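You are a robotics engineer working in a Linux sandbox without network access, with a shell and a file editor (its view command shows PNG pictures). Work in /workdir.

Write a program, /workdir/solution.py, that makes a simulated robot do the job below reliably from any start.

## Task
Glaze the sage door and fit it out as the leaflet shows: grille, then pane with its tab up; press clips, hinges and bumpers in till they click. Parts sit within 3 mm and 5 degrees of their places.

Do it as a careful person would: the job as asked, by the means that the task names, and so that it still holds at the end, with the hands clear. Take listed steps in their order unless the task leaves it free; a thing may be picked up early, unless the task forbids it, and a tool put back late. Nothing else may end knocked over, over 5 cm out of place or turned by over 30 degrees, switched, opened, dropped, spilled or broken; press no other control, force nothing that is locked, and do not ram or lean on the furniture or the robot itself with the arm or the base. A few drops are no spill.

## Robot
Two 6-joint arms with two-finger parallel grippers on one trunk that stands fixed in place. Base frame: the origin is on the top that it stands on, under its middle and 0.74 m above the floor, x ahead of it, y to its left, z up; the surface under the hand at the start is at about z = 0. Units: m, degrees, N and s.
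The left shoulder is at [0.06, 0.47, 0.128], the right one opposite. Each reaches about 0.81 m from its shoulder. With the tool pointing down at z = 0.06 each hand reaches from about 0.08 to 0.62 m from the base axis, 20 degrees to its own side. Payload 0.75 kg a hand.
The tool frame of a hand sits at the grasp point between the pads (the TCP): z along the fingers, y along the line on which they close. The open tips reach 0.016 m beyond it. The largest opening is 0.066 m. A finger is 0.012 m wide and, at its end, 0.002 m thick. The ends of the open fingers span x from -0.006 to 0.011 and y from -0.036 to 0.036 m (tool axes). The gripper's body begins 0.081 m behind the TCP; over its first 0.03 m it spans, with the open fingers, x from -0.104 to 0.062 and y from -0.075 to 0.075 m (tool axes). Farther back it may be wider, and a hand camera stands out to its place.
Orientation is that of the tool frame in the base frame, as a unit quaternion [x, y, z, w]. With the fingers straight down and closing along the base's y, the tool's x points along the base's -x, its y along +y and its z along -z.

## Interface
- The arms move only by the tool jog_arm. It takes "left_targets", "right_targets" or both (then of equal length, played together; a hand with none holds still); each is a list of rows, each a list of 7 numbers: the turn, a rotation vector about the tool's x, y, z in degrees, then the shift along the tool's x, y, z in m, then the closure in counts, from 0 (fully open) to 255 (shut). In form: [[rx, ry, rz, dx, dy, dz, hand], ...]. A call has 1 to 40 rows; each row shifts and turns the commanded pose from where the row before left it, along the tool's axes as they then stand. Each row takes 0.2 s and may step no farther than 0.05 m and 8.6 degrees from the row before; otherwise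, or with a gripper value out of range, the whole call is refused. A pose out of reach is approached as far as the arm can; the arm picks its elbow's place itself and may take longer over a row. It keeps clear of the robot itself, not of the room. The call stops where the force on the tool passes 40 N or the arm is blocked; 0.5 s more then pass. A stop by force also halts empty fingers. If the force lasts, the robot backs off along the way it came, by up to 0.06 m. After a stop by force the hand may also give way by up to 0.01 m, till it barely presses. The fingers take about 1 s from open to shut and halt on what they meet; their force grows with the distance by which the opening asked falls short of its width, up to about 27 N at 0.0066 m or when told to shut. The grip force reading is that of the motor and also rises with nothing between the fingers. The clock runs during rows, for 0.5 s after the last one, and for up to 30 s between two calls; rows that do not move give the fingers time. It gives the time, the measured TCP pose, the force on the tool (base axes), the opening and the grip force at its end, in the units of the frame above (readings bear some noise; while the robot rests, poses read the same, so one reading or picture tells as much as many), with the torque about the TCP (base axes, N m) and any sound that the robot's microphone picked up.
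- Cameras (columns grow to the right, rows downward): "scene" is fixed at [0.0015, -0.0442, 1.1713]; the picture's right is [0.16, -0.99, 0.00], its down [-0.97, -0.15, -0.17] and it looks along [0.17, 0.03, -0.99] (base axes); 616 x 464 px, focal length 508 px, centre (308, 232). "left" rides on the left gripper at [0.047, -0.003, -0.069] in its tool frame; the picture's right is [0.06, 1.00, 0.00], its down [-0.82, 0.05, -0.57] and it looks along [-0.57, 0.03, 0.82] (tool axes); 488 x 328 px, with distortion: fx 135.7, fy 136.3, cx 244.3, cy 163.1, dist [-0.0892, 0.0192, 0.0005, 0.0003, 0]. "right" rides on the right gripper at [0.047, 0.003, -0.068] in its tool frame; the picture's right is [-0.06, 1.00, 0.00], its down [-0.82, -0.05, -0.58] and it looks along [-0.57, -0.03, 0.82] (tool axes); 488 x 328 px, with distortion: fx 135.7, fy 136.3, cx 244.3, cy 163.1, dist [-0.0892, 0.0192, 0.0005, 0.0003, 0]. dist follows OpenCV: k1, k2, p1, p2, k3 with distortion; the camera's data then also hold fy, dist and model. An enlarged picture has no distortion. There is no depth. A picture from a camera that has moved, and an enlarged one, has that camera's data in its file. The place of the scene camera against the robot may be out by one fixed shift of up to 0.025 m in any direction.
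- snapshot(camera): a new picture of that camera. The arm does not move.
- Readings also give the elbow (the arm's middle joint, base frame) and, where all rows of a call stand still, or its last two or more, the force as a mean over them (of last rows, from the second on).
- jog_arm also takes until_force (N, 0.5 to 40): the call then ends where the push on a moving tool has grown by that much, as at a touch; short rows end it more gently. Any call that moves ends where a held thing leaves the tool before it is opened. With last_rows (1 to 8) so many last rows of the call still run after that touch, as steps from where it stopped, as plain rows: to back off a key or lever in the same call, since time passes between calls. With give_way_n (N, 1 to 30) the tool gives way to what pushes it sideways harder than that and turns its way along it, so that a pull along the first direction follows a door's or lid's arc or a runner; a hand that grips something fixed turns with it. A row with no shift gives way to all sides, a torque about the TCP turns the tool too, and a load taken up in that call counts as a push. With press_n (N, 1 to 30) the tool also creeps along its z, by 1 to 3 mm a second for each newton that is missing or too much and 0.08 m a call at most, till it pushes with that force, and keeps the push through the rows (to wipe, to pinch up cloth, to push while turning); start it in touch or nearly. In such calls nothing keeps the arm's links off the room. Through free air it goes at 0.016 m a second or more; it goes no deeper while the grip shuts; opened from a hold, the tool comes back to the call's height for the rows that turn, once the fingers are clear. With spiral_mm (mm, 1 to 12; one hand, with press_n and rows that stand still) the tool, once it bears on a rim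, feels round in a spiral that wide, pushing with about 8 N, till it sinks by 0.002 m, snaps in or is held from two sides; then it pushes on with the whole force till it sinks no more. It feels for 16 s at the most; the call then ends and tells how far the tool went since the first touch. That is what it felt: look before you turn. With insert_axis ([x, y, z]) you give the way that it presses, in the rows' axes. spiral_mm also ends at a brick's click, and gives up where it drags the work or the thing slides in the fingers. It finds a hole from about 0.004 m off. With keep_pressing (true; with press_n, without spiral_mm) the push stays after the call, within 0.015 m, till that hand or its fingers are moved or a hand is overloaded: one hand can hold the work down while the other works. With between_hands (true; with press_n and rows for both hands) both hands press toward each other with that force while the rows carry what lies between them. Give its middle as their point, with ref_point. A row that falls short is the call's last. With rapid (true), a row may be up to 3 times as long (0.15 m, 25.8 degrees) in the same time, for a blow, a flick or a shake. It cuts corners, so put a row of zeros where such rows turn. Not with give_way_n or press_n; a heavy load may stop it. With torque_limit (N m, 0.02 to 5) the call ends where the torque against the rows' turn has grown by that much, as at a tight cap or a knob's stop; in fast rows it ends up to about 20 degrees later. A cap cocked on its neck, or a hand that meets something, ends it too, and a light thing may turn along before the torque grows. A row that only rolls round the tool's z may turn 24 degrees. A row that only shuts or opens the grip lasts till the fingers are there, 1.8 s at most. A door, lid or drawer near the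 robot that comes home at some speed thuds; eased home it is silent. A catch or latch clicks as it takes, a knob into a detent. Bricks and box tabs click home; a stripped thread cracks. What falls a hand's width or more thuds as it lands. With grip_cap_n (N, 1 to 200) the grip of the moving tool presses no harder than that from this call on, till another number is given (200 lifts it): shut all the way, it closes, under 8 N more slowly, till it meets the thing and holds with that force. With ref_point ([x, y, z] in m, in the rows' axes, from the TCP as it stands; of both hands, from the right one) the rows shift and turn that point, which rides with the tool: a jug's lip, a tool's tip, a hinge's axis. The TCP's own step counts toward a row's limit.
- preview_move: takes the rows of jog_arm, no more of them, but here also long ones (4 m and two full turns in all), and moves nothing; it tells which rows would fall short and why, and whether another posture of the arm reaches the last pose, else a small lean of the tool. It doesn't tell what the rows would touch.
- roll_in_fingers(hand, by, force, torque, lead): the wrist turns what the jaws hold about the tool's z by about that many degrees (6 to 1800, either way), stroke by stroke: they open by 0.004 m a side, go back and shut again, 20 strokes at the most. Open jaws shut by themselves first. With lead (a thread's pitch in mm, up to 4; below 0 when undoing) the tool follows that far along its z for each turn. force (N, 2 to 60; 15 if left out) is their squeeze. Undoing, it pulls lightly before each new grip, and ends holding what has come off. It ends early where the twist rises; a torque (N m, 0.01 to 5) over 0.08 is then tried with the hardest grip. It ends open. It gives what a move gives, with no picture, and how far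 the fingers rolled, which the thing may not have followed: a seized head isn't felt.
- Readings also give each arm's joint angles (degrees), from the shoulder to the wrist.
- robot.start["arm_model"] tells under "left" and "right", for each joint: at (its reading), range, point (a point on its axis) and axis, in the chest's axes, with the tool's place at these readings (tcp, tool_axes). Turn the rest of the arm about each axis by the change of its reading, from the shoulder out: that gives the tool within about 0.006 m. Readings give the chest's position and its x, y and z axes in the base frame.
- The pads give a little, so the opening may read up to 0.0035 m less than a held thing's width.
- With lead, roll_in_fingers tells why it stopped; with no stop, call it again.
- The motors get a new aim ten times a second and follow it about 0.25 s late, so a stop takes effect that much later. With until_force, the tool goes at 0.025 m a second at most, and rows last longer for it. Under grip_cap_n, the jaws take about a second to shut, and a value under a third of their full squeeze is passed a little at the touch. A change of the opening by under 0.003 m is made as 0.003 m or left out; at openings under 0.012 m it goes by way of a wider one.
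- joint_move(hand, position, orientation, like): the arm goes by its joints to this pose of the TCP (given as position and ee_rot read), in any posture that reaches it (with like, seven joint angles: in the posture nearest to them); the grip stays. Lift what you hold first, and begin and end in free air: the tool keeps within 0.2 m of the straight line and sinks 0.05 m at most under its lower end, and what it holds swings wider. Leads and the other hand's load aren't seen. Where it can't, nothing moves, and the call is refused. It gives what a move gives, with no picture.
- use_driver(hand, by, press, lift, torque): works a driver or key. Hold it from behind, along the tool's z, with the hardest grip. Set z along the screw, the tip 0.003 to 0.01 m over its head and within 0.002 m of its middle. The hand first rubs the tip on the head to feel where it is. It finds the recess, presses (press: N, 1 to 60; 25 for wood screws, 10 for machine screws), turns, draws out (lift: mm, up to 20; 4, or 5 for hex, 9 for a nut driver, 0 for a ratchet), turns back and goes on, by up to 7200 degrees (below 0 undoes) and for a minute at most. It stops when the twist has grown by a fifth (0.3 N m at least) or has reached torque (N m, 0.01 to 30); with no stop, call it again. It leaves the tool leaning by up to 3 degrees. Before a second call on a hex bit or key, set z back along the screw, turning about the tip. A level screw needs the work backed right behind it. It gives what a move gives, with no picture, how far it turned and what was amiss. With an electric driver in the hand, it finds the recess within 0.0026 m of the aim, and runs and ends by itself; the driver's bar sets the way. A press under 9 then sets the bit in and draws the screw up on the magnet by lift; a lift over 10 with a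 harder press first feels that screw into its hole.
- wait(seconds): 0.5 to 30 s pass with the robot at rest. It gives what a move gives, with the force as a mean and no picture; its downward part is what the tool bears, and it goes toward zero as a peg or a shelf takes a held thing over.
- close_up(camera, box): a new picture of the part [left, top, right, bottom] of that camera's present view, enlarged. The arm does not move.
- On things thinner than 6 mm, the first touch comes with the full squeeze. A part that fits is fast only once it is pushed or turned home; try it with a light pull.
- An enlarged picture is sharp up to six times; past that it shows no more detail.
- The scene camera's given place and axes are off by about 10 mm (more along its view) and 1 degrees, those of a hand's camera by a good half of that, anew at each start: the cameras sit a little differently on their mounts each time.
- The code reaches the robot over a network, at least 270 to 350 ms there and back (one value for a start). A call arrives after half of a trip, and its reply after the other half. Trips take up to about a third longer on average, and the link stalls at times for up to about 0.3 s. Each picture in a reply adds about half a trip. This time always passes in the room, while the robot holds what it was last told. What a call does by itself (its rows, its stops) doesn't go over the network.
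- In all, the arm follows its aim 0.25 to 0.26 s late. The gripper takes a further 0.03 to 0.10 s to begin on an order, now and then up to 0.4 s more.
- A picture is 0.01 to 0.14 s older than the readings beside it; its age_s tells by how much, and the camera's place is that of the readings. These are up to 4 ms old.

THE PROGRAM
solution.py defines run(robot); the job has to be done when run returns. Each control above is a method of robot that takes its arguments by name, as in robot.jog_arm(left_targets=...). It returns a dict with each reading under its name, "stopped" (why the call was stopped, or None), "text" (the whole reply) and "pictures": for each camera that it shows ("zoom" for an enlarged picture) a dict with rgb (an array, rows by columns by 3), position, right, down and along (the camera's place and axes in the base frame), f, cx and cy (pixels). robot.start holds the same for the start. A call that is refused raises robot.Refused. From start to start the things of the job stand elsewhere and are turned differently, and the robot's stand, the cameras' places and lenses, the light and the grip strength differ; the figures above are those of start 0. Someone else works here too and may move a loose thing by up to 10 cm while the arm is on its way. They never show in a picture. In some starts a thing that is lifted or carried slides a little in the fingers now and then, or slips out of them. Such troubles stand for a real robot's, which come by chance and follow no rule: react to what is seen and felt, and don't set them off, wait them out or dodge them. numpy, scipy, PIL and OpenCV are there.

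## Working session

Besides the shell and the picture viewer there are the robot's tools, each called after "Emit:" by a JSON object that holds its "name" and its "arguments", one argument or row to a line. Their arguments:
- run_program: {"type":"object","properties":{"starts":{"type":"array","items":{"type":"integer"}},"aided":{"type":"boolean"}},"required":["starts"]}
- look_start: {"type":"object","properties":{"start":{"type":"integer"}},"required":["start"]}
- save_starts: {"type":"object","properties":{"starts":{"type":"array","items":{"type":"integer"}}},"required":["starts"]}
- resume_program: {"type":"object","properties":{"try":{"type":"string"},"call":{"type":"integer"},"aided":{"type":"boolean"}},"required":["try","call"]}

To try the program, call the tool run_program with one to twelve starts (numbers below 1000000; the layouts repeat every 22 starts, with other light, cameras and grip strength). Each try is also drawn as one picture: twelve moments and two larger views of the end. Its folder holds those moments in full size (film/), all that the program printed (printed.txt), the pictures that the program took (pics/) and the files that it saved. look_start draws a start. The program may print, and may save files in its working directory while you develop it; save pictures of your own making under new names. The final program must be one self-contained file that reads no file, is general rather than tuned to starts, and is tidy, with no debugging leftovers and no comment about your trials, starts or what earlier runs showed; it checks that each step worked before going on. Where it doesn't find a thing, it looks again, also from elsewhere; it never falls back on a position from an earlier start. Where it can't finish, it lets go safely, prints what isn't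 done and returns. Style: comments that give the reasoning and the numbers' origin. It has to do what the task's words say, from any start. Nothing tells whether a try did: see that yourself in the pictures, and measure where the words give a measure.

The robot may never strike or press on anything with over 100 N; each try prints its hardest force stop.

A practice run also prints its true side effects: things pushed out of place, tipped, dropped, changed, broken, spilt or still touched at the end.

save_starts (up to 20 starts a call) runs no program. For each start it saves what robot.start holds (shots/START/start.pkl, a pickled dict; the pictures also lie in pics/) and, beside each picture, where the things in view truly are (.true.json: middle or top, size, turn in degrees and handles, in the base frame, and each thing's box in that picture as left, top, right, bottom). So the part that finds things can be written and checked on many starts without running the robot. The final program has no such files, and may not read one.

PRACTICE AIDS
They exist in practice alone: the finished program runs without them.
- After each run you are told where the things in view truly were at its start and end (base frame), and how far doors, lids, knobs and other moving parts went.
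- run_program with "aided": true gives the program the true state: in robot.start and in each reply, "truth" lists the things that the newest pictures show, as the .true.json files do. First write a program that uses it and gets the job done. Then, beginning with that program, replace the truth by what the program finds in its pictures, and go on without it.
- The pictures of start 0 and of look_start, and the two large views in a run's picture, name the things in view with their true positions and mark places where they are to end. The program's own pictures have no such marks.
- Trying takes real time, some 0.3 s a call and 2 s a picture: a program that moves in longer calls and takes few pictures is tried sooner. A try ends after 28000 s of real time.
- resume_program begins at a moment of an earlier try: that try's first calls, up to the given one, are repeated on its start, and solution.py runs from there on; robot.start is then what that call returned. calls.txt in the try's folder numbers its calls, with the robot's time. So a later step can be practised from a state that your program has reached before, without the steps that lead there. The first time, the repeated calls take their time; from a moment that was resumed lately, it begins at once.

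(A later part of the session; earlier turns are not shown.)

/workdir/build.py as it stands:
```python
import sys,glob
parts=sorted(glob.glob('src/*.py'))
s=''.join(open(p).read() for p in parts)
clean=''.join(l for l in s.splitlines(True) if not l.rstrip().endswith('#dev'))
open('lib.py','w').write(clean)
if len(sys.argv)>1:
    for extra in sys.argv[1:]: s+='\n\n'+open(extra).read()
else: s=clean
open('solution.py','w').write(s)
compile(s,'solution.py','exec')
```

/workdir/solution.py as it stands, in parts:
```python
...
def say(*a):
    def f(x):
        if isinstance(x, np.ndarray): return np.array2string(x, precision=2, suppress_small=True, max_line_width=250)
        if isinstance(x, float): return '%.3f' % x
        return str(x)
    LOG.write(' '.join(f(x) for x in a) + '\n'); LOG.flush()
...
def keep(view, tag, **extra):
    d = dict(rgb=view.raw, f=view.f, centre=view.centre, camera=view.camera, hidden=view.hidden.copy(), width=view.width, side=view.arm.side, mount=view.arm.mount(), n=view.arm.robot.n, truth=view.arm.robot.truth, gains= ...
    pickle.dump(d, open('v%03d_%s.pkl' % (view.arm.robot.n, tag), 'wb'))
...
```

```bash
cd /workdir; cat src/g_cell.py src/j_plan.py
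```

```text
# ---------------------------------------------------------------- setting up

# Openings of the fingers, each with the box of pixels that then holds both tips.
FINGER_LOOKS = [(0.034, (199, 110, 289, 170)), (0.012, (203, 112, 285, 167)), (OPEN, (174, 100, 314, 194))]
# Looks at the door that show up each joint's error: the spot looked at (x, and y toward the
# arm's own side), the fingertips' distance from it, yaw toward the other arm, and tilt.
DOOR_LOOKS = [(0.00, 0.06, 0.15, 20, 0), (-0.02, 0.08, 0.12, 50, 0), (0.02, 0.10, 0.10, 95, 0),
              (-0.06, 0.11, 0.09, -20, 0), (-0.04, 0.08, 0.09, -75, 0), (-0.03, 0.00, 0.09, 65, 30),
              (0.04, 0.11, 0.09, 40, -20), (-0.07, 0.12, 0.08, 5, 35), (0.06, 0.10, 0.08, 150, 0)]


def viewpoint(at, distance, yaw, tilt=0.0):
    """The tool pose that shows a spot just clear of the fingertips."""
    return hand_pose(at, yaw, tilt) @ shift(-0.02, 0, -distance)


class Cell:
    """The two arms, calibrated against the door, and the room round them."""

    def __init__(self, robot):
        self.room = Room()
        self.arms = self.left, self.right = [Arm(robot, side, self.room) for side in ("left", "right")]
        self.calibration = Calibration(self.arms, np.eye(4))

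    @property
    def door(self):
        return self.calibration.door

    def persist(self, what, step, *arguments, until=None):
        """Repeats a step till it runs without trouble, or till the given test says that it is done."""
        for _ in range(24):
            try:
                if not (until and until()):
                    step(*arguments)
                if not until or until():
                    return
            except Trouble as trouble:
                print(f"Trying again, as {trouble}.")
                say('TROUBLE', self.left.robot.n, trouble)   #dev
        raise DeadEnd(f"{what} fails again and again")

    def park(self, arm, ahead=0.34):
        arm.travel(hand_pose((ahead, arm.shoulder[1], 0.22), 0))

    def parked(self, arm):
        return abs(arm.pose[1, 3] - arm.shoulder[1]) < 0.04 and arm.pose[2, 3] > 0.2

    def use(self, arm):
        """Clears the other arm out of this one's way."""
        for other in self.arms:
            if other is not arm and not self.parked(other):
                self.park(other)
        return arm

    def look_from(self, arm, at, distance, yaw, tilt=0.0):
        """Goes where the camera sees this spot, as near to this yaw and tilt as the arm safely can.
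        Returns whether there is such a place."""
        changes = [(a, b) for a in range(-180, 180, 20) for b in range(-40, 41, 10)]
        for a, b in sorted(changes, key=lambda change: abs(change[0]) / 5 + abs(change[1])):
            T = viewpoint(at, distance, yaw + a, tilt + b)
            q = arm.aim(T)
            sight = at + np.outer(np.arange(0.014, 0.07, 0.004), unit((T @ arm.mount())[:3, 3] - at))
            if arm.margin(q) > 3 and arm.clear_at(q) and self.room.gap(sight, only=["door"]) > 0.003:
                with contextlib.suppress(OutOfReach):
                    self.use(arm).travel(T)
                    return True
        return False

    def measure_fingers(self, arm):
        """Finds how the camera sits to the fingers, from pictures of them at three openings."""
        seen = 0
        for ahead in (0.34, 0.27, 0.41):
            self.park(arm, ahead)
            for width, pixels in FINGER_LOOKS:
                arm.grip(width)
                view = arm.look(box=pixels)
                fit = fit_fingers(view)
                if fit.share > 0.6:
                    self.calibration.add(view, fit, fingers=True)
                    seen += 1
            if seen > 1:
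                return
        raise DeadEnd(f"the {arm.side} camera doesn't show its fingers")

    def find_door(self):
        """Searches the table between the arms for the green frame, from up to four sides."""
        for arm, (y, yaw) in zip(self.arms * 2, ((0.08, -30), (-0.08, 30), (0.2, -70), (-0.2, 70))):
            if self.look_from(arm, np.array([0.3, y, DOOR_TOP]), 0.2, yaw):
                view, middle = arm.look(box=(64, 0, 424, 242)), shift(0.32, 0, DOOR_TOP)
                T, score = search_frame(view, sage(view), door_pattern, middle, (0.12, 0.25), range(-24, 25, 4))
                if score > 0.35:
                    self.calibration.door = T
                    self.fence_door()
                    # The leaflet stands at least 16 mm behind the jig, somewhere along it.
                    return self.fence_leaflet(T @ shift(JIG_HALF[0] + 0.016, -0.04, -DOOR_TOP), 0.31)
        raise DeadEnd("the door is not to be seen")

    def fence_door(self):
        (a, b), (c, d), low = DOOR_HALF, JIG_HALF, (-DOOR_TOP, -0.008)
        stops = [((-a - 0.018, -a), (-0.05, 0.05), low), ((a, a + 0.018), (-0.05, 0.05), low),
                 ((-0.05, 0.05), (-b - 0.018, -b), low), ((-0.05, 0.05), (b, b + 0.018), low)]
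        self.room.put("jig", self.door, stops + [((-c, c), (-d, d), (-DOOR_TOP, JIG_TOP - DOOR_TOP))])
        self.room.put("door", self.door, FRAME)

    def fence_leaflet(self, foot, half):
        """Its face is 0.32 m high and leans back by 33 degrees."""
        self.room.put("leaflet", foot @ turn(Y, 33), [((0, 0.1), (-half, half), (0, 0.32))])

    def find_leaflet(self):
        """Frees the room on either side of the leaflet, where parts may lie."""
        guess = self.door @ shift(JIG_HALF[0] + 0.055, -0.035, -DOOR_TOP)
        if not self.look_from(self.right, guess[:3, 3] + 0.03 * X, 0.3, 0, 25):
            return
        view = self.right.look(box=(54, 0, 434, 255))
        grey = 100 * greyness(view)
        foot, score = search_frame(view, grey, leaflet_pattern, guess, (0.048, 0.128), range(-10, 11, 2))
        say('leaflet', score, (foot[:3, 3] + 0.096 * foot[:3, 0]) * 1e3, heading(foot[:3, 0]) - 90); keep(view, 'leaflet', T=foot)   #dev
        if score > 0.5:
            self.fence_leaflet(foot @ shift(-0.008, 0, 0), 0.225)

    def sight_door(self, view, rough=False):
        """Improves the calibration by this view, if it shows the door well."""
        fit = fit_door(view, self.door, rough)
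        good = fit.share > (0.8 if rough else 0.6) and fit.count > 60
        if good:
            view.arm.balances.append(white_balance(view, fit.T))
            self.calibration.add(view, fit)
            self.fence_door()
        return good

    def calibrate(self, arm):
        own = np.sign(arm.shoulder[1])
        seen = 0
        for x, y, distance, yaw, tilt in DOOR_LOOKS * 2:
            spot = apply(self.door, (x, y * own, 0))
            if seen < len(DOOR_LOOKS) and self.look_from(arm, spot, distance, -yaw * own, tilt):
                seen += self.sight_door(arm.look(), rough=True)
        if seen < 6:
            raise DeadEnd(f"the {arm.side} camera doesn't make out the door")

    def set_up(self):
        for arm in self.arms:
            if np.degrees(arm.q[2]) < 20:
                arm.unbend((0.34, float(arm.shoulder[1]), 0.23))
            self.persist("measuring the fingers", self.measure_fingers, arm)
        self.persist("finding the door", self.find_door)
        for arm in self.arms:
            self.persist("calibrating", self.calibrate, arm)
        self.persist("finding the leaflet", self.find_leaflet)


# ---------------------------------------------------------------- planning
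# A part that lies the wrong way up, or out of reach of the arm that serves its seat, is put down
# on the door on its way and taken afresh. Costs rise by about 1 for each thing that makes a hold
# somewhat less sure.

RELAY_COST = 4.0
OVER_CLUTTER = 0.036                    # the pegs and blocks of the fittings' board are 28 mm high
STILE_SPOTS = [(-0.097, y, 0.0) for y in (-0.095, 0.075)]
PANE_SPOTS = [(x, y, -0.001) for x in (-0.035, 0.035) for y in (-0.076, 0.076)]


class Hold:
    """An arm with a grip on a part at pose T."""

    def __init__(self, cost, arm, grip, T):
        self.cost, self.arm, self.grip, self.T = cost, arm, grip, T


def stretch_cost(q, tilt):
    """As the elbow straightens, friction leaves the tool's place ever less sure, the more so if it leans."""
    elbow = np.degrees(q[2])
    return (max(0, 50 - elbow) / 10) ** 2 + ramp(elbow, 65, 45) * (tilt / 25) ** 2


def leg(here, there):
    """The cost of the best pair of holds with the same arm and grip, and that pair."""
    pairs = [(here[key].cost + there[key].cost, here[key], there[key]) for key in here if key in there]
    return min(pairs, key=lambda pair: pair[0], default=(np.inf, None, None))


class Planner:
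    """Chooses how to take a part on its next leg."""

    def __init__(self, cell, part):
        self.cell, self.part, self.kind = cell, part, part.kind
        self.headroom = OVER_CLUTTER    # how high the hand's body stays over the table
        self.start = self.holds(part.T, self.kind.grips)
        if min((hold.cost for hold in self.start.values()), default=np.inf) > 2.5:
            self.start.update(self.makeshift_holds())
        if not self.start:              # as a last resort it comes lower, slowly enough to feel a peg
            self.headroom = 0.012
            self.start = self.makeshift_holds()

    def room_cost(self, hand, grip, floor):
        """What the nearness of other things adds to a hold's cost."""
        body, fingers = apply(hand, BODY), apply(hand, finger_shape(grip.opening))
        low = fingers[:, 2].min()
        if body[:, 2].min() < self.headroom or (self.kind in FITTINGS and low < floor + 0.0002):
            return np.inf
        fingers[:, 2] = np.maximum(fingers[:, 2], low + 0.003)      # what it lies on is not in the way
        body, fingers = (1000 * self.cell.room.gap(points, [self.part]) for points in (body, fingers))
        return np.inf if body < 5 or fingers < 0.5 else max(0, 14 - body) / 5 + max(0, 3 - fingers)

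    def reach_cost(self, arm, hand):
        """What the nearness of a joint's limit adds, there, on the approach and overhead."""
        q = arm.joints_for(hand)
        if arm.margin(q) < 0:
            return np.inf
        to_read = inv(arm.deviation(q)[0])
        margin = min(arm.margin(arm.joints_for(to_read @ T))
                     for T in (hand, hand @ shift(0, 0, -0.04), shift(0, 0, 0.03) @ hand))
        if margin < 2:
            return np.inf
        return max(0, 12 - margin) / 5 + stretch_cost(arm.joints_for(to_read @ hand), degrees_between(hand[:3, 2], -Z))

    def holds(self, T, grips, spin=True):
        """The best hold on the part at pose T for each arm and each of these grips."""
        T = self.kind.at_rest(T)
        floor, found = self.kind.lowest(T), {}
        spun = np.array([T @ turn(Z, degrees) for degrees in range(0, 360, self.kind.symmetry if spin else 360)])
        for grip in grips:
            hands = spun @ grip.pose
            tilts = np.degrees(np.arccos(np.clip(-hands[:, 2, 2], -1, 1)))
            rolls = np.degrees(np.arcsin(np.clip(abs(hands[:, 2, 1]), 0, 1)))
            for k in np.flatnonzero((tilts < 72) & (rolls < 32)):
                cost = grip.cost + (tilts[k] / 40) ** 2 + (rolls[k] / 12) ** 2
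                cost += self.cell.failure_cost(hands[k])
                room = None
                for arm in self.cell.arms:
                    best = found[arm, grip].cost if (arm, grip) in found else np.inf
                    total = cost + self.reach_cost(arm, hands[k]) if cost < best else np.inf
                    if total < best:
                        room = self.room_cost(hands[k], grip, floor) if room is None else room
                        if total + room < best:
                            found[arm, grip] = Hold(total + room, arm, grip, spun[k])
        return found

    def makeshift_holds(self):
        """Each arm's best holds at any angle, for a part that is hemmed in or hardly in reach.
        How it then sits in the fingers is unsure, so these only take it to a better place."""
        T, grips = self.kind.at_rest(self.part.T), []
        for (point, play), yaw, tilt, side in itertools.product(self.kind.handles, range(0, 360, 15),
                                                                range(-60, 61, 10), (-1, 0, 1)):
            over = inv(T) @ shift(apply(T, point)) @ turn(Z, yaw)
            if self.kind.round:         # by its sides or by its ends, in the fingers' middle or near their edge
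                hand = over @ reaching((0, 0, 0), tilt, 0.0035) @ shift(0.003 * side, 0, 0)
                skew = 45 - abs(degrees_between(abs(hand[:3, 1]), Z) - 45)
            else:                       # a hinge's arm, only by its sides, level or askew
                hand = over @ turn(X, 20 * side) @ reaching((0, 0, 0), tilt, 0.0035)
                skew = degrees_between(abs(hand[:3, 1]), Y)
            if self.kind.round or skew < 32:
                grips.append(Grip(hand, 0, play, 1.5 + abs(side) / 2 + (skew / 20) ** 2))
        holds = sorted(self.holds(T, grips, spin=False).values(), key=lambda hold: hold.cost)
        return {(arm, hold.grip): hold for arm in self.cell.arms for hold in [h for h in holds if h.arm is arm][:3]}

    def relays(self, spots, roll=0):
        """Poses in which the part can be put down at these spots of the door. On the narrow stile
        it lies crosswise, so that it can only roll along it."""
        poses = []
        for spot in spots:
            for pitch in self.kind.relays:
                for yaw in [0] if pitch == 0 else (0, 180) if spot in STILE_SPOTS else range(0, 360, 45):
                    T = turn(Z, yaw) @ turn(Y, pitch) @ turn(X, roll) @ shift(-self.kind.middle)
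                    poses.append(self.cell.door @ shift(spot) @ shift(0, 0, -self.kind.lowest(T)) @ T)
        others = [part for part in self.cell.parts if part is not self.part and part.kind in FITTINGS]
        return [T for T in poses if self.cell.room.gap(apply(T, self.kind.body.points), only=others) > 0.012
                and (norm(apply(T, self.kind.middle) - self.part.middle) > 0.01
                     or degrees_between(T[:3, 2], self.part.T[:3, 2]) >= 20)]

    def aside(self):
        """The holds that take the part onto the stile."""
        grips = {grip for _, grip in self.start}
        legs = [leg(self.start, self.holds(T, grips)) for T in self.relays(STILE_SPOTS)]
        return min(legs, key=lambda item: item[0], default=leg({}, {}))

    def righting(self):
        """The holds that roll a tumbled hinge back as far as the hand can. By its shape it has no
        rest between upright and lying on its side, so it may be let go short of upright."""
        start, best = self.holds(self.part.T, WING_GRIPS), leg({}, {})
        for roll in range(-100, 101, 25):
            if abs(roll) < degrees_between(self.part.T[:3, 2], Z) - 25:
                for T in self.relays(PANE_SPOTS, roll):
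                    cost, *pair = leg(start, self.holds(T, {grip for _, grip in start}))
                    best = min(best, (cost + abs(roll) / 15, *pair), key=lambda item: item[0])
        return best

    def toward(self, T):
        """The first leg of the best way to the seat at T, and whether it ends there."""
        goal, makeshift = self.holds(T, self.kind.grips), [grip for _, grip in self.start if grip.makeshift]
        best = (*leg(self.start, goal), True)
        if self.start and best[0] > RELAY_COST + 1:
            poses = self.relays(PANE_SPOTS + STILE_SPOTS * self.kind.round)
            relays = [self.holds(R, self.kind.grips) for R in poses]
            direct = [leg(relay, goal)[0] for relay in relays]
            for R, relay, rest in zip(poses, relays, direct):
                rest = min(rest, *[leg(relay, other)[0] + RELAY_COST + more for other, more in zip(relays, direct)])
                cost, *pair = leg(self.start, {**relay, **self.holds(R, makeshift)})
                best = min(best, (cost + RELAY_COST + rest, *pair, False), key=lambda item: item[0])
        if self.kind is hinge and best[0] > 3 * RELAY_COST:
            cost, *pair = self.righting()
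            best = min(best, (cost + 2.5 * RELAY_COST, *pair, False), key=lambda item: item[0])
        return best
```

```bash
cd /workdir; cat src/k_hands.py src/h_parts.py
```

```text
# ---------------------------------------------------------------- handling a part

def likeliest(misses):
    """Where to try next for a hole that is expected at the origin, give or take 0.9 mm, and
    takes a stem from about 0.7 mm off, after these misses. Moves scatter by 0.5 mm."""
    grid = np.mgrid[-20:21, -20:21].transpose(1, 2, 0) * 0.0002
    chance = np.exp(-0.5 * (grid ** 2).sum(2) / 0.0009 ** 2)
    for miss in misses:
        chance *= 1 - 0.95 * np.exp(-(np.linalg.norm(grid - miss, axis=2) / 0.0007) ** 4)
    chance = cv2.GaussianBlur(chance, (0, 0), 3)
    return np.r_[grid[np.unravel_index(chance.argmax(), chance.shape)], 0]


class Carry:
    """One leg of a part's way: an arm picks it up, and puts it down or into its seat."""

    def __init__(self, cell, part, hold):
        self.cell, self.part, self.kind = cell, part, part.kind
        self.arm, self.grip, self.T = hold.arm, hold.grip, hold.T
        self.held = None                # the part's pose in the tool frame
        self.missed = False             # whether a try at the seat has failed
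        self.over = False

    def approach(self):
        """Brings the open fingers round the part, looking at it on the way."""
        arm, kind, grip = self.cell.use(self.arm), self.kind, self.grip
        arm.grip(grip.opening, now=False)
        arm.travel(arm.backed(self.T @ grip.pose, 0.07))
        for mm, degrees, back in ((4, 4, 0.03), (1.5, 2, 0.012)):
            view = self.cell.view_of(arm, kind, self.T)
            # One view shows a hinge's pitch worse than the two views in which it was found.
            fit = improve([view], kind, self.T, mm, 0.1 if kind is hinge else degrees)
            say('  approach', arm.robot.n, fit.merit, fit.share, D6(self.T, fit.T)); keep(view, kind.name + '_ap', T=fit.T)   #dev
            if fit.merit < 0.55 * kind.good or fit.share < 0.35:
                raise Trouble(f"the {kind.name} isn't where it was")
            self.T = kind.at_rest(fit.T, like=self.T)
            arm.move(arm.backed(self.T @ grip.pose, back), 0.012)
        if not self.close_in(self.T @ grip.pose):
            self.cell.failures.append(self.T @ grip.pose)
            raise Trouble(f"something keeps the fingers from the {kind.name}")

    def close_in(self, hand):
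        """Goes the last centimetre in short steps, so that an unseen thing is met gently."""
        arm = self.arm
        for way in (arm.backed(hand, 0.005), hand, hand, hand):
            arm.move(up(0.003) @ way, 0.003, touching=True)
            high = apply(arm.pose, TIP)[2] - apply(way, TIP)[2] - 0.003
            if high > 0.002 and arm.force[2] > 6:
                say('  blocked', arm.robot.n, D6(hand, arm.pose), arm.force)   #dev
                return False
            if way is hand:
                high, miss = arm.lower(hand), norm(apply(hand, TIP) - apply(arm.pose, TIP))
                say('  round it', arm.robot.n, D6(hand, arm.pose), arm.force)   #dev
                if miss < 0.002 or high > 0.005:
                    break
        return miss < 0.003

    def gripping(self):
        """Whether the opening suits the grip. The pads give, so it reads up to 3.5 mm short."""
        return self.arm.width > 0.002 if self.grip.makeshift else -0.004 < self.arm.width - self.grip.width < 0.002

    def pick(self):
        arm, kind, grip = self.arm, self.kind, self.grip
        self.approach()
        arm.grip(0)
        say('  gripped', arm.robot.n, arm.width * 1e3, D6(self.T @ grip.pose, arm.pose))   #dev
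        if not self.gripping():
            self.cell.failures.append(self.T @ grip.pose)
            raise Trouble(f"the fingers closed to {1000 * arm.width:.0f} mm on the {kind.name}")
        # The fingers centre the part and square it to themselves.
        x = step_between(self.T, arm.pose @ inv(grip.pose))
        self.held = inv(stepped(np.eye(4), x * [1, 0, 1, 0, 1, 0] * (not grip.makeshift)) @ grip.pose)
        arm.load = apply(self.held, kind.body.points[::5])
        self.cell.room.boxes[self.part] = []
        start = arm.pose
        if kind in FITTINGS and self.cell.room.gap(apply(up(0.012) @ start, arm.load), only=["door"]) < 0:
            start = shift(unit(start[:3, 2] * [-1, -1, 0]) * 0.02 + 0.002 * Z) @ start      # out from under the door
            arm.move(start, 0.005, touching=True)
        if arm.move(up(0.03) @ start, 0.008, touching=True):
            raise Trouble(f"the {kind.name} didn't come up with the hand")
        arm.doubt += 3 * (kind in GLAZING)              # their weight takes the arm down by some 5 mm
        self.look_at_hold()

    def look_at_hold(self, doubtful=True):
        """Finds how the part sits in the fingers. It can slide and turn between their faces, and
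        a round one can be caught some degrees askew.

        A round part counts as unturned unless that fits clearly worse. Seen end on, its turn
        hardly shows, so that takes more proof. A poor fit may come from a background of the
        part's own colour; it is passed over unless the hold is in doubt."""
        arm, kind = self.arm, self.kind
        if not self.gripping() or not len(arm.load):
            raise Trouble(f"the {kind.name} has slipped")
        if self.grip.makeshift:
            return
        T = arm.pose @ self.held
        view = arm.look(apply(T, kind.middle), max(0.02, 0.9 * kind.radius))
        sight, pivot = unit(view.camera[:3, 3] - T[:3, 3]), shift(apply(inv(self.held), TIP - 0.003 * Z))

        def best(pitches, degrees):
            fits = []
            for pitch, slide in itertools.product(pitches, (0, -0.003, 0.003, -0.006, 0.006)):
                start = shift(slide * unit(cross(T[:3, 1], sight))) @ T @ pivot @ turn(Y, pitch) @ inv(pivot)
                fit = refine([view], kind, start, (3, 0.5, 3), degrees)
                fits.append((fit.share - 0.003 * abs(pitch) - 8 * abs(slide), fit))
            return max(fits, key=lambda item: item[0])[1]
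        fit = best(range(-18, 19, 6), (4, 4, 0.5)) if kind.round else best(range(-18, 19, 3), (0.5, 4, 0.5))
        say('  in hand', arm.robot.n, fit.merit, fit.share, D6(T, fit.T), 'w', arm.width * 1e3); keep(view, kind.name + '_ih', T=fit.T, prior=T)   #dev
        if max(fit.share, fit.merit) < (0.55 if kind.round else 0.45):
            if doubtful:
                raise Trouble(f"the {kind.name} isn't in the fingers as it was")
            return
        if kind.round:
            end_on = abs(sight @ T[:3, 2]) > 0.7 and not self.missed
            for degrees, proof in (((4, 0.01, 0.01), 0.3 if end_on else 0.15), (0.01, 0.15)):
                plainer = best([0], degrees)
                say('    unturned', plainer.merit, plainer.share, D6(T, plainer.T))   #dev
                fit = plainer if plainer.share > fit.share - proof else fit
        self.held = inv(arm.pose) @ fit.T
        arm.load = apply(self.held, kind.body.points[::5])

    def release(self):
        """Opens the fingers and draws them back."""
        arm = self.arm
        if self.held is not None:
            self.cell.record(self.part, arm.pose @ self.held)
        arm.grip(self.grip.opening)
        self.held, self.over, arm.load = None, True, arm.load[:0]
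        arm.move(arm.backed(arm.pose, 0.04), 0.008, touching=True)
        arm.doubt += 3 * (self.kind in GLAZING)

    def put_down(self, T):
        arm = self.arm
        arm.travel(up(0.02) @ T @ inv(self.held))
        self.look_at_hold(doubtful=False)
        arm.move(up(0.006) @ T @ inv(self.held), 0.008)
        arm.lower(up(-0.001) @ T @ inv(self.held))
        say('  put', arm.robot.n, D6(T, arm.pose @ self.held))   #dev
        self.release()

    def locate(self, T):
        """The seat at T as this arm sees it from here. The door has some play in its jig, and
        with the arm stretched out the calibration can be 3 mm off."""
        arm, cell, kind = self.arm, self.cell, self.kind
        views = [arm.look(box=(64, 0, 424, 242))]
        if kind in FITTINGS:
            views.append(arm.look(T[:3, 3], 0.8 * kind.radius))
        for view in views:
            cell.hide_parts(view, self.part)
            view.hidden |= kind.shape.mask(view, arm.pose @ self.held, 3)
        seat, prior = inv(cell.door) @ T, spread((2, 2, 0.7), (0.2, 0.2, 0.4))

        def whole(start):
            rough = fit_edges(views[:1], door_face, start, prior, (4, 3, 2), expected=cell.door)
            return fit_edges(views, door_face, rough.T, prior, (4, 3, 2, 1.5, 1), expected=cell.door)
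        fit = best_near(whole, cell.door)
        door = fit.T if fit.share > 0.5 else cell.door
        say('  door', arm.robot.n, fit.share, fit.count, ((fit.T @ seat)[:3, 3] - T[:3, 3]) * 1e3)   #dev
        if kind in FITTINGS:            # the seat's own holes, enlarged, count for more than the rest
            rims = DOOR_FACE[np.linalg.norm(DOOR_FACE[:, :3] - seat[:3, 3], axis=1) < (0.004 if kind.round else 0.032)]
            flat = spread((1, 1, 0.01), 0.001)
            holes = best_near(lambda T0: fit_edges(views[1:], lambda eye: rims, T0, flat, (8, 5, 3, 2, 1.5)), door)
            if holes.share > 0.6 and holes.count > 7:
                door = holes.T
            say('  hole', holes.share, holes.count, ((door @ seat)[:3, 3] - T[:3, 3]) * 1e3); keep(views[1], 'door', T=holes.T, prior=cell.door, seat=seat, wide=(views[0].raw, views[0].f, views[0].centre, views[0].hidden))   #dev
        return door @ seat

    def height(self, T):
        return float((self.arm.pose @ self.held)[2, 3] - T[2, 3])

    def aside(self, hand, hole):
        """The hand drawn aside till its camera sees the hole over the top of the load."""
        def elevation(points):
            return np.arctan2(*(apply(inv(self.arm.mount()), points) * [1, -1, 1]).T[1:])
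        best = hand
        for distance in np.arange(0.02, 0.041, 0.005):
            moved = shift(unit(hand[:3, 0] * [-1, -1, 0]) * distance) @ hand
            if self.arm.margin(self.arm.aim(moved)) < 0:
                break
            best = moved
            if elevation(apply(inv(moved), hole)) > elevation(self.arm.load).max() + 0.07:
                break
        return best

    def line_up(self, T):
        """Brings the part over the mouth of its seat. Returns the seat as seen from near there."""
        arm, kind = self.arm, self.kind
        hand = up(kind.entry + 0.02) @ T @ inv(self.held)
        arm.travel(self.aside(hand, T[:3, 3]) if kind in FITTINGS else hand)
        self.look_at_hold(doubtful=self.missed or kind in GLAZING)
        T = self.locate(T)
        arm.move(up(kind.entry + 0.008) @ T @ inv(self.held), 0.008)
        arm.move(up(kind.entry + 0.004) @ T @ inv(self.held), 0.004)
        say('  lined up', arm.robot.n, D6(T, arm.pose @ self.held))   #dev
        return T

    def peck(self, T):
        """Lowers a fitting lightly into its hole. If it lands on the rim, it is lifted and tried a
        little aside: dragging it would turn it in the fingers."""
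        arm, entry, misses = self.arm, self.kind.entry, []
        for attempt in range(7):
            aim = likeliest(misses)
            hand = shift(aim) @ T @ inv(self.held)
            if attempt:
                lift, over = arm.line_to(up(0.005) @ arm.pose, 0.003), arm.aim(up(entry + 0.004) @ hand)
                arm.follow(lift + [over] * 2, touching=True)
            arm.lower(up(entry - 0.0035) @ hand)
            end = apply(arm.pose @ self.held, -entry * Z) - T[:3, 3]
            say('  peck', arm.robot.n, end * 1e3, D6(T, arm.pose @ self.held)[3:], arm.force, arm.heard)   #dev
            if end[2] < -0.0015 and arm.force[2] < 4.5:
                # The catch stops it about 2 mm short of home.
                arm.lower(up(-self.height(T)) @ arm.pose)
                say('  down', arm.robot.n, D6(T, arm.pose @ self.held), arm.force)   #dev
                return self.height(T) < 0.0045 and norm(step_between(T, arm.pose @ self.held)[:2]) < 0.002
            if end[2] < 0.0015:         # a leaning hand gives way, and slides the stem from where it was aimed
                misses += list(np.linspace(end, aim, 1 + int(norm((end - aim)[:2]) / 0.0009))[:, :2])
        return False

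    def lay_in(self, T):
        """Lowers the grille or the pane into the rebate, and feels round if an edge lands on the rim."""
        self.arm.lower(up(-0.002) @ T @ inv(self.held), 0.003)
        say('  laid', self.arm.robot.n, D6(T, self.arm.pose @ self.held))   #dev
        if self.height(T) > 0.0015:
            self.arm.feel_round()
            say('  felt', self.arm.robot.n, D6(T, self.arm.pose @ self.held))   #dev
        return self.height(T) < 0.0015

    def insert(self, T):
        arm = self.arm
        for _ in range(2):
            seen, arm.heard = self.line_up(T), ""
            if self.peck(seen) if self.kind in FITTINGS else self.lay_in(seen):
                say('  in', arm.robot.n, D6(seen, arm.pose @ self.held))   #dev
                self.part.clicked = "snap" in arm.heard
                return self.release()
            if not self.missed and len(arm.load) and self.kind in FITTINGS:
                self.cell.failures.append(T @ self.grip.pose)
            self.missed = True
            arm.move(up(0.015) @ arm.pose, 0.005, touching=True)
        raise Trouble(f"the {self.kind.name} doesn't go into its place")

    def break_off(self):
        """Takes a part that is still held back to where it came from, and gets the hand clear."""
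        arm, hand = self.arm, self.T @ self.grip.pose
        if self.held is not None and (not len(arm.load) or (arm.width < 0.002 and self.kind is not pane)):
            self.cell.record(self.part, arm.pose @ self.held)
            self.cell.forget(self.part)
            self.held = None
        if self.held is not None:
            arm.travel(up(0.02) @ hand)
            arm.move(up(0.008) @ hand, 0.004, touching=True)
            arm.lower(hand, 0.003)
        self.release()


# ---------------------------------------------------------------- the parts and how to hold them

HEAD = np.array([0, 0, 0.0045])         # the middle of a clip's or a bumper's head


class Grip:
    """A way to hold a part: the tool's pose in the part's frame, the width that the fingers close
    on, and the play that they leave on either side when open. A makeshift grip has no set width."""

    def __init__(self, T, width, play, cost=0.0):
        self.pose, self.width, self.opening, self.cost = T, width, width + 2 * play, cost
        self.makeshift = width == 0


def reaching(point, lean, past, yaw=0):
    """Fingers that close along y and lean about it, with their tips this far past a point."""
    return hand_pose(point, yaw, lean) @ shift(0, 0, past)


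def round_grips(head, stem):
    """Grips on a head 9 mm high, in every lean, with the fingertips (10 mm wide) kept off
    its far face; and, for a head that is hemmed in, on the stem."""
    grips = []
    for lean in range(-175, 181, 5):
        along, across = np.cos(np.radians(lean)), abs(np.sin(np.radians(lean)))
        back = max(0, 0.0025 * abs(along) + 0.005 * across - 0.0037)
        grips.append(Grip(reaching(HEAD + np.sign(along) * back * Z, lean, 0.0025), head, 0.006))
        if abs(lean) >= 90 and lean % 15 == 0:
            fingers = apply(reaching((0, 0, 0), lean, 0.002), finger_shape(0))
            back = fingers[abs(fingers[:, 0]) < head / 2 + 0.001, 2].max() + 0.001
            grips.append(Grip(reaching((0, 0, -back), lean, 0.002), stem, 0.005, cost=4))
    return grips


class Kind:
    """A kind of part.

    shape: what is fitted in pictures; body: what takes up room. rests: the pitch and roll at
    which it is laid out; tumbles: those at which it may also lie after a fall. relays: the
    pitches at which it may be put down on its way. symmetry: the turn about z after which it
    looks the same. tint: its colour test, and core the radius of a disc that this fills however
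    it lies. level: the usual height of its middle. entry: how far it goes into its seat. good:
    the merit of a fit that proves it is there. lean: the degrees by which a search may miss its
    attitude. handles: points for makeshift grips, each with the play round it."""

    def __init__(self, name, shape, grips, rests, relays, level, entry, good,
                 tumbles=(), symmetry=360, tint=None, core=0.0, lean=7, body=None, handles=()):
        self.name, self.shape, self.body, self.grips = name, shape, body or shape, grips
        self.rests, self.tumbles, self.relays = rests, list(tumbles), relays
        self.level, self.entry, self.good, self.symmetry = level, entry, good, symmetry
        self.tint, self.core, self.lean, self.handles = tint, core, lean, handles
        self.round = all(solid[2] for solid in shape.solids)
        self.middle = (shape.points.min(0) + shape.points.max(0)) / 2
        self.radius = float(np.linalg.norm(shape.points - self.middle, axis=1).max())
        self.boxes = [np.c_[centre - half, centre + half] for centre, half, *_ in self.body.solids]

    def attitudes(self, pitch, roll=0):
        yaws = range(0, self.symmetry, 10) if not self.round else range(0, 360, 20) if pitch % 180 else [0]
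        return [turn(Z, yaw) @ turn(Y, pitch) @ turn(X, roll) for yaw in yaws]

    def at_rest(self, T, like=None):
        """A round part's pitch shows poorly in pictures, so one near a rest is taken to be in it.
        Its spin is free: its y is made level, or near that of another pose."""
        if not self.round:
            return T
        pitch = degrees_between(T[:3, 2], Z)
        rest = min((rest[0] for rest in self.rests), key=lambda rest: abs(rest - pitch))
        pitch = rest if abs(rest - pitch) < 5.5 else pitch
        R = turn(Z, heading(T[:3, 2]) if pitch % 180 else 0) @ turn(Y, pitch)
        if like is not None:
            R = R @ pose(rot(Z * angle_about(R[:3, 2], R[:3, 1], like[:3, 1])))
        return shift(apply(T, HEAD)) @ R @ shift(-HEAD)

    def lowest(self, T):
        return float(apply(T, self.body.points)[:, 2].min())


# After a slip, grille and pane may lie with one edge propped on the door. A hinge may lean on
# something at any angle, or lie on one wing and its arm, or on its back.
TUMBLED = [(-20, 0), (-42, 0), (38, 0), (55, 0), (0, 180),
           *[(pitch, side * roll) for pitch, roll in ((20, 40), (15, 62), (20, 85), (0, 139)) for side in (-1, 1)]]
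PROPPED = [(10, 0), (-10, 0), (0, 12), (0, -12), (20, 0), (-20, 0), (0, 24), (0, -24)]
# The grille is held by its middle bar, the pane by its tab, a hinge by its arm right over the cup.
grille = Kind("grille", GRILLE,
              [Grip(reaching((0, 0, -0.004), lean, 0.004), 0.014, 0.010) for lean in range(-35, 36, 5)],
              rests=[(0, 0)], tumbles=PROPPED, relays=[],
              level=0.025, entry=0.013, good=0.6, symmetry=180, lean=(4, 4, 5))
pane = Kind("pane", TAB,
            [Grip(reaching((0, 0, 0.013), lean, 0.005), 0.0016, 0.010) for lean in range(-35, 36, 5)],
            rests=[(0, 0)], tumbles=PROPPED, relays=[],
            level=0.038, entry=0.005, good=0.6, symmetry=180, lean=(4, 4, 7), tint=blueness, core=0.017, body=PANE)
clip = Kind("clip", CLIP, round_grips(0.024, 0.0052),
            rests=[(0, 0), (41, 0), (93, 0), (155, 0), (180, 0)], relays=[0, 90],
            level=0.013, entry=0.0085, good=0.55, symmetry=15, tint=whiteness, core=0.008,
            handles=[((0, 0, 0.003), 0.018)])
bumper = Kind("bumper", BUMPER, round_grips(0.013, 0.0044),
              rests=[(92, 0), (57, 0), (180, 0), (0, 0)], relays=[90],
              level=0.013, entry=0.007, good=0.45, symmetry=15, tint=blackness, core=0.005,
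              handles=[((0, 0, 0.002), 0.013)])
hinge = Kind("hinge", HINGE,
             [Grip(reaching((0.003, 0, 0.014), lean, 0.004, yaw), 0.0162, 0.008, yaw / 180)
              for lean in range(-50, 51, 5) for yaw in (0, 180)],
             rests=[(18, 0), (4, 0), (18, 18), (18, -18)], tumbles=TUMBLED, relays=[21],
             level=0.018, entry=0.0107, good=0.5, tint=steeliness,
             handles=[((x, 0, 0.014), 0.017) for x in (0.015, 0.033, 0.05)])
# A hinge that has tumbled is taken by the edges of its upper wing, so that the hand can roll it back.
WING_GRIPS = [Grip(reaching((-0.0095, side * 0.027, 0.0006), -side * lean, 0.004, 90) @ turn(Z, spin), 0, 0.016)
              for side in (-1, 1) for lean in range(30, 151, 10) for spin in (0, 180)]
GLAZING, FITTINGS = [grille, pane], [clip, hinge, bumper]


class Part:
    """A part, where it was last seen."""

    def __init__(self, kind, T):
        self.kind, self.T = kind, T
        self.seat, self.clicked = None, False

    @property
    def middle(self):
        return apply(self.T, self.kind.middle)


class Seat:
    """A part's place in the door's frame."""

    def __init__(self, kind, x=0.0, y=0.0, z=0.0, yaw=0):
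        self.kind, self.T = kind, shift(x, y, z) @ turn(Z, yaw)
        self.part = None


def seats():
    """In the leaflet's order. The hinges' arms point away from the window."""
    holes = {clip: CLIP_HOLES, hinge: CUP_HOLES, bumper: BUMPER_HOLES}
    return ([Seat(grille, z=-0.005, yaw=90), Seat(pane, z=-0.001, yaw=90)]
            + [Seat(kind, *hole) for kind in FITTINGS for hole in holes[kind]])
```

```bash
cd /workdir; cat src/cb_find.py src/d_room.py; cat lg.sh tmp/off.py
```

```text
# ---------------------------------------------------------------- finding parts
# Colour tests run from 0 to 100. They go by ratios, as the light varies.

def greyness(view):
    """0 to 1: neither as warm as wood, as cold as the table nor as green as the door."""
    r, g, b = cv2.split(np.log(cv2.GaussianBlur(view.rgb, (0, 0), 0.8) + 10))
    return ramp(abs(r - b - 0.1), 0.33, 0.18) * ramp(g - r, 0.04, 0.005)


def lightness(view):
    light = view.rgb.max(2)
    return light / np.median(light[view.hidden == 0])


def whiteness(view):
    """The glass looks grey too, but a clip is half as light again."""
    light = lightness(view)
    glass = np.median(light[view.glass]) if view.glass.mean() > 0.02 else 0
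    return 100 * greyness(view) * ramp(light / max(1, 1.35 * glass), 0.7, 1.05)


def blackness(view):
    return 100 * np.maximum(greyness(view) * ramp(lightness(view), 0.75, 0.55), ramp(lightness(view), 0.3, 0.2))


def blueness(view):
    """The pane's tab is a far deeper blue than the table."""
    r, g, b = cv2.split(np.log(view.rgb + 10))
    return 100 * ramp(b - (r + g) / 2, 0.35, 0.6)


def steeliness(view):
    """Steel mirrors what is round it, so this only counts against full wood, table and door colours."""
    r, g, b = cv2.split(np.log(cv2.GaussianBlur(view.rgb, (0, 0), 0.8) + 10))
    not_green = np.maximum(ramp(g - r, 0.02, -0.01), ramp(g - b, 0.2, 0.1))
    return 70 * ramp(r - b, 0.55, 0.42) * ramp(b - r, 0.2, 0.08) * not_green


def edge_directions(image, blur):
    """Each pixel's edge direction as a vector of twice its angle; 1 long on a clear edge."""
    dx, dy = (cv2.Sobel(np.log(image + 20), cv2.CV_32F, *order) / 8 for order in ((0, 1), (1, 0)))
    doubled = np.dstack([(dx * dx - dy * dy).sum(2), 2 * (dx * dy).sum(2)])
    return cv2.GaussianBlur(doubled / ((dx * dx + dy * dy).sum(2, keepdims=True) + 0.003), (0, 0), blur)


def search(view, kind, spot, reach, attitudes):
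    """Slides the part's edges and colour, in each attitude, over the level of spot.
    Returns the best score and pose."""
    eye = view.camera[:3, 3]
    cell = max(kind.radius / (16 if kind.round else 24), 1.2 * norm(eye - spot) / view.f)
    size = int(1.3 * kind.radius / cell) + 2
    half = [round(reach / cell + size) * cell] * 2
    flat, seen, grid = view.top_view(view.rgb, spot, half, cell)
    tint = view.top_view(kind.tint(view), spot, half, cell)[0] / 100 - 0.5 if kind.tint else 0 * seen
    image = (np.dstack([edge_directions(flat, 1.2), tint]) * seen[..., None]).astype(np.float32)

    def cells(points, T):
        rays = apply(T, points) - eye
        return (eye - spot + rays * (spot[2] - eye[2]) / rays[:, 2:])[:, :2] / cell + size
    found = []
    for attitude in attitudes:
        T = shift(spot) @ attitude @ shift(-kind.middle)
        edges = kind.shape.edges(apply(inv(T), eye))
        at = cells(edges[:, :3], T)
        angle = 2 * np.arctan2(*(cells(edges[:, :3] + 1e-4 * edges[:, 3:], T) - at).T[::-1])
        pattern = np.zeros((2 * size + 1, 2 * size + 1, 3), np.float32)
        for corners in kind.shape.corners if kind.tint else []:
            hull = cv2.convexHull(cells(corners, T)[:, ::-1].round().astype(np.int32))
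            cv2.fillConvexPoly(pattern, hull, (0, 0, 0.4))
        i, j = np.clip(at.round().astype(int), 0, 2 * size).T
        pattern[i, j, :2] = -np.c_[np.cos(angle), np.sin(angle)]
        score = cv2.matchTemplate(image, pattern, cv2.TM_CCORR) / norm(pattern)
        i, j = np.unravel_index(score.argmax(), score.shape)
        found.append((float(score[i, j]), shift(grid[i + size, j + size] - spot) @ T))
    return max(found, key=lambda item: item[0])


def peaks(score, grid, least, apart):
    """The places where a score is highest, best first."""
    found = []
    while score.max() > least:
        found.append(grid[np.unravel_index(score.argmax(), score.shape)])
        score = np.where(np.linalg.norm(grid - found[-1], axis=-1) < apart, 0, score)
    return found


def patches(view, kind, centre, half, cell=0.0015):
    """The middles of the patches of this kind's colour and size, on the level of centre."""
    flat, seen, grid = view.top_view(np.dstack([kind.tint(view) / 100, view.bars]), centre, (half, half), cell)
    tint, seen = flat[..., 0], seen * (flat[..., 1] == 0).astype(float)
    core = kind.core / cell
    x = np.arange(-int(3 * core), int(3 * core) + 1)
    far = np.hypot(*np.meshgrid(x, x)) / core
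    discs = [disc / disc.sum() for disc in (far < 1, (far > 2.2) & (far < 3))]
    inner, outer = (cv2.filter2D(tint * seen, -1, disc) / np.maximum(cv2.filter2D(seen, -1, disc), 0.5)
                    for disc in discs)
    return peaks(inner - 1.5 * outer, grid, 0.4, 2.2 * kind.core)


def refine(views, kind, T, mm, degrees, expected=None):
    """Fits a part that is within about so many mm and degrees of pose T, and rates it in the last view."""
    view = views[-1]
    per_mm = view.f / norm(view.camera[:3, 3] - T[:3, 3]) / 1000
    first = np.clip(per_mm * np.max(mm), 3, 16)
    reaches = np.geomspace(first, 1.5, int(np.log(first / 1.5) / 0.35) + 2)
    fit = fit_edges(views, kind.shape.edges, T, spread(mm, degrees), reaches, expected=expected)
    fit.merit = fit.share * (1 if fit.T[2, 2] > 0.7 else 0.85)  # on its side, a hinge fits any straight edge a little
    if kind.round and fit.count:
        fit.merit = (fit.share + likeness(view, kind, fit.T, per_mm)) / 2
    return fit


def likeness(view, kind, T, per_mm):
    """Up to 1 if a plain part's outline holds all of its colour, and edges within it show where
    it has them and nowhere else. That tells a clip that stands from one that is upside down."""
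    def grown(mask, mm):
        return cv2.dilate(mask.astype(np.uint8), np.ones((2 * round(mm * per_mm) + 1,) * 2)) > 0
    inside, seen = kind.shape.mask(view, T) > 0, view.hidden == 0
    near = grown(inside, 3) & seen & (inside | ~view.bars)
    tint = kind.tint(view)[near] / 100
    filled = np.minimum(tint, inside[near]).sum() / (np.maximum(tint, inside[near]).sum() + 1)
    uv = view.pixels(kind.shape.edges(apply(inv(T), view.camera[:3, 3]))[:, :3], T)
    edges = np.zeros_like(inside)
    edges[tuple(uv[view.shows(uv)].round().astype(int).T[::-1])] = True
    busy = np.hypot(*np.gradient(cv2.GaussianBlur(view.rgb.mean(2), (0, 0), 1))) * per_mm > 8
    stray = (busy & seen & ~grown(edges | ~inside, 1.2)).sum() / ((inside & seen).sum() + 1)
    missing = (edges & ~grown(busy, 0.6)).sum() / (edges.sum() + 1)
    return filled - min(0.4, 6 * stray) - 0.7 * missing


def improve(views, kind, T, mm, degrees, tries=6):
    """Like refine, but starts afresh from a little aside while the fit is poor, as it may have
    settled on a neighbouring edge or a shadow."""
    best = refine(views, kind, T, mm, degrees)
    for jitter in np.random.default_rng(0).normal(size=(tries, 6)):
        if best.merit > 0.7:
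            break
        start = stepped(best.T, 0.6 * jitter * spread(mm, degrees))
        best = max(best, refine(views, kind, start, mm, degrees), key=lambda fit: fit.merit)
    return best


def identify(view, kind, fallen, spot, reach, tries=6):
    """The best fit of such a part within reach of spot, however it may lie."""
    def doubt(T):
        return (2 + 8 * norm(T[:2, 2]), 2, 9) if kind.round else kind.lean
    mm = max(4, 100 * kind.radius)
    best = None
    for rest in kind.rests + kind.tumbles * fallen:
        T = search(view, kind, spot, reach, kind.attitudes(*rest))[1]
        fit = refine([view], kind, T, mm, doubt(T))
        best = fit if best is None or fit.merit > best.merit else best
        if best.merit > 0.8:
            break
    return max(best, improve([view], kind, best.T, mm, doubt(best.T), tries), key=lambda fit: fit.merit)


def sightings(view, kind, fallen, centre, half, wanted):
    """Fits to whatever looks like this kind of part in a square, at the spots that are wanted."""
    if kind.core:
        spots = [spot for spot in patches(view, kind, centre, half) if wanted(spot)][:10]
    else:
        # Too shiny or too thin for a patch. Each tile is searched as it looks from the camera.
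        count = round(half / kind.radius)
        tiles = (np.mgrid[:count, :count, :1].reshape(3, -1).T * 2 + (1 - count, 1 - count, 0)) * half / count
        scores, places = [0.0], [centre]
        for tile, rest in itertools.product(tiles, kind.rests[:1] + kind.tumbles * fallen):
            score, T = search(view, kind, centre + tile, half / count, kind.attitudes(*rest))
            if score > 2 and wanted(apply(T, kind.middle)):
                scores.append(score / 10 + refine([view], kind, T, 5, kind.lean).merit)
                places.append(apply(T, kind.middle))
        spots = peaks(np.array(scores), np.array(places), 0, 0.3 * kind.radius)[:2]
    fits = [identify(view, kind, fallen, spot, 0.3 * kind.radius, 0 if kind.round else 2) for spot in spots]
    for fit in fits:                    # a glimpse at the picture's edge proves less
        fit.merit *= 0.4 + 0.6 * view.shows(view.pixels(kind.shape.points, fit.T)).mean()
    return fits


# ---------------------------------------------------------------- keeping clear

TIP = np.array([0.0035, 0.0, 0.0158])   # the middle of the fingertips in the tool frame
# The hand's shape, measured in pictures of one hand by the other's camera.
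# Cuts through a finger: z, then the range of x, then the range of y from the gripping face.
FINGER_CUTS = np.array([(0.0158, -0.0015, 0.0085, 0.0, 0.002), (-0.0242, -0.0156, 0.0163, 0.004, 0.020),
                        (-0.0550, -0.0270, 0.0300, 0.006, 0.029), (-0.0810, -0.0200, 0.0220, 0.008, 0.030)])
# Lines across the body: x, z and half their length along y. Rail, camera, and the block opposite.
BODY = np.array([(x, y, z) for x, z, half in
                 ((-36, -81, 75), (30, -81, 75), (-36, -105, 75), (30, -105, 75), (54, -72, 8), (62, -86, 8),
                  (-60, -100, 23), (-90, -87, 23), (-103, -93, 23), (-111, -118, 23), (-72, -138, 23))
                 for y in np.linspace(-half, half, 2 + half // 12)]) / 1000


@functools.lru_cache
def finger_shape(width):
    """Points on the outside of both fingers, in the tool frame, closest together near the tips."""
    behind = TIP[2] - np.r_[0:30:2.5, 30:60:5, 60, 75, 90] / 1000
    cuts = np.array([np.interp(-behind, -FINGER_CUTS[:, 0], column) for column in FINGER_CUTS.T]).T
    return np.array([(x, side * (width / 2 + y), z) for z, x0, x1, *ys in cuts
                     for x in (x0, (x0 + x1) / 2, x1) for y in ys for side in (-1, 1)])


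def placed(T, boxes):
    """From three ranges along the axes of pose T, each box's inverse pose and half sizes."""
    return [(inv(T @ shift(np.mean(ranges, 1))), np.ptp(ranges, axis=1) / 2) for ranges in boxes]


class Room:
    """What stands about, as boxes under names."""

    def __init__(self):
        self.boxes, self.left = {}, 0.0
        self.fence_walls(0.62)
        self.put("table", np.eye(4), [((-2, 2), (-2, 2), (-1, 0))])
        self.put("pole", np.eye(4), [((-0.07, 0.03), (-0.035, 0.035), (0, 1)),
                                     ((-0.05, 0.05), (-0.05, 0.05), (0, 0.03))])
        # Each arm stands on an eight-sided plate and block, with a tail behind. Four crossed bars make an octagon.
        steps = [((-a, a), (-0.414 * a, 0.414 * a), (0, top)) for a, top in ((0.102, 0.022), (0.072, 0.09))]
        feet = [shift(0.06, y, 0) for y in (-0.47, 0.47)]
        self.boxes["arms' feet"] = (
            [bar for T in feet for degrees in range(0, 180, 45) for bar in placed(T @ turn(Z, degrees), steps)]
            + [tail for T in feet for tail in placed(T, [((-0.2, -0.03), (-0.085, 0.085), (0, 0.09))])])

    def put(self, name, T, boxes):
        self.boxes[name] = placed(T, boxes)

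    def fence_walls(self, left):
        """Walls stand beyond the table's far and left edges. The left one may turn out to be farther off."""
        self.left = max(self.left, left)
        self.put("walls", np.eye(4), [((0.74, 2), (-2, 2), (0, 2)), ((-2, 2), (self.left, 2), (0, 2))])

    def gap(self, points, skip=(), only=None):
        """The least distance from the points to any box; below 0 inside one."""
        points = np.atleast_2d(points)
        middle = (points.min(0) + points.max(0)) / 2
        names = self.boxes if only is None else only
        boxes = [box for name in names if name not in skip for box in self.boxes.get(name, [])]
        if not boxes:
            return np.inf
        into, half = (np.array(column) for column in zip(*boxes))
        near = np.linalg.norm(np.maximum(abs(into[:, :3, :3] @ middle + into[:, :3, 3]) - half, 0), axis=1)
        near = near < near.min() + norm(np.ptp(points, axis=0)) + 1e-6
        out = abs(points @ into[near, :3, :3].transpose(0, 2, 1) + into[near, None, :3, 3]) - half[near, None]
        return float((np.sqrt((np.maximum(out, 0) ** 2).sum(2)) + np.minimum(out.max(2), 0)).min())
#!/bin/sh
# lg.sh run-prefix [from-call] [to-call]: the log without the chatter
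cat /workdir/runs/$1*/log.txt | grep -v "sits?\|    lower\|^door\|^saved\|unturned" | sed 's/  */ /g; s/np.float64//g' | cut -c1-${W:-170}
import sys,re; sys.path.insert(0,'/workdir')
from vw import *
import lib
class R:
    class Refused(Exception): pass
def state(name):
    S=pickle.load(open(name,'rb')); r=R(); r.start=S['start']; cell=Job(r)
    for a,d in zip(cell.arms,S['arms']): vars(a).update(d)
    cell.calibration.door=S['door']; cell.fence_door(); cell.room.boxes['leaflet']=S['leaflet']
    for k,T,i in S['parts']:
        p=Part(getattr(lib,k),T); cell.record(p,T)
        if i is not None: p.seat=cell.seats[i]; p.seat.part=p
    return cell
def last(run): return sorted(glob.glob('/workdir/runs/%s/state*.pkl'%run),key=lambda f:int(re.findall(r'state(\d+)',f)[0]))[-1]
def P6(T): return np.r_[T[:3,3]*1e3, heading(T[:3,0]), degrees_between(T[:3,2],Z), heading(T[:3,2])].round(1)
```

```bash
cd /workdir; python3 build.py; wc -l solution.py; grep -c "#dev\|say(\|keep(" solution.py; python3 -c "import ast;ast.parse(open('solution.py').read())"; head -60 solution.py; cp solution.py tmp/clean_v1.py
```

```text
2160 solution.py
0
"""Glazes the sage door and fits it out in the leaflet's order: grille, pane, clips, hinges, bumpers.

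The holes leave under 1 mm of play, while the arms' readings are millimetres and degrees off.
So the work goes by the hand cameras, in which the known edges of door and parts are fitted:

1. Each arm looks at its own fingertips and at the door, which gives a model of its errors.
2. All parts are found and examined from two sides. A fitting that lies inside the frame is
   lifted out before the grille can shut it in.
3. Each part is taken to its seat, by way of the door's face if it has to be turned over or to
   change hands. It is looked at before the grip, in the grip and once it is let go.
4. A fitting counts as fast only when its click has been heard.

After any trouble the part is put back or searched for, and the step is planned afresh.
"""

import contextlib
import functools
import itertools

import cv2
import numpy as np

X, Y, Z = np.eye(3)
DOWN = np.diag([-1.0, 1.0, -1.0])      # tool axes with the fingers straight down


class Trouble(Exception):
    """A step did not work; the text says what was seen or felt."""


class OutOfReach(Trouble):
    """A move was not begun, as the arm has no safe way to make it."""


class DeadEnd(Exception):
    """Trying again would not help."""


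# ---------------------------------------------------------------- geometry
# Poses are 4 x 4 matrices. Lengths are in m; angles are in radians unless named degrees.

def rot(vector):
    return cv2.Rodrigues(np.asarray(vector, float))[0]


def rotvec(R):
    half = np.array([R[2, 1] - R[1, 2], R[0, 2] - R[2, 0], R[1, 0] - R[0, 1]]) / 2
    if np.trace(R) > 2.999:             # OpenCV rounds tiny turns to nothing
        return half
    return cv2.Rodrigues(np.ascontiguousarray(R))[0].ravel()


def pose(R=np.eye(3), p=(0, 0, 0)):
    T = np.eye(4)
    T[:3, :3], T[:3, 3] = R, p
    return T


def shift(*p):
    return pose(p=np.ravel(p))
```

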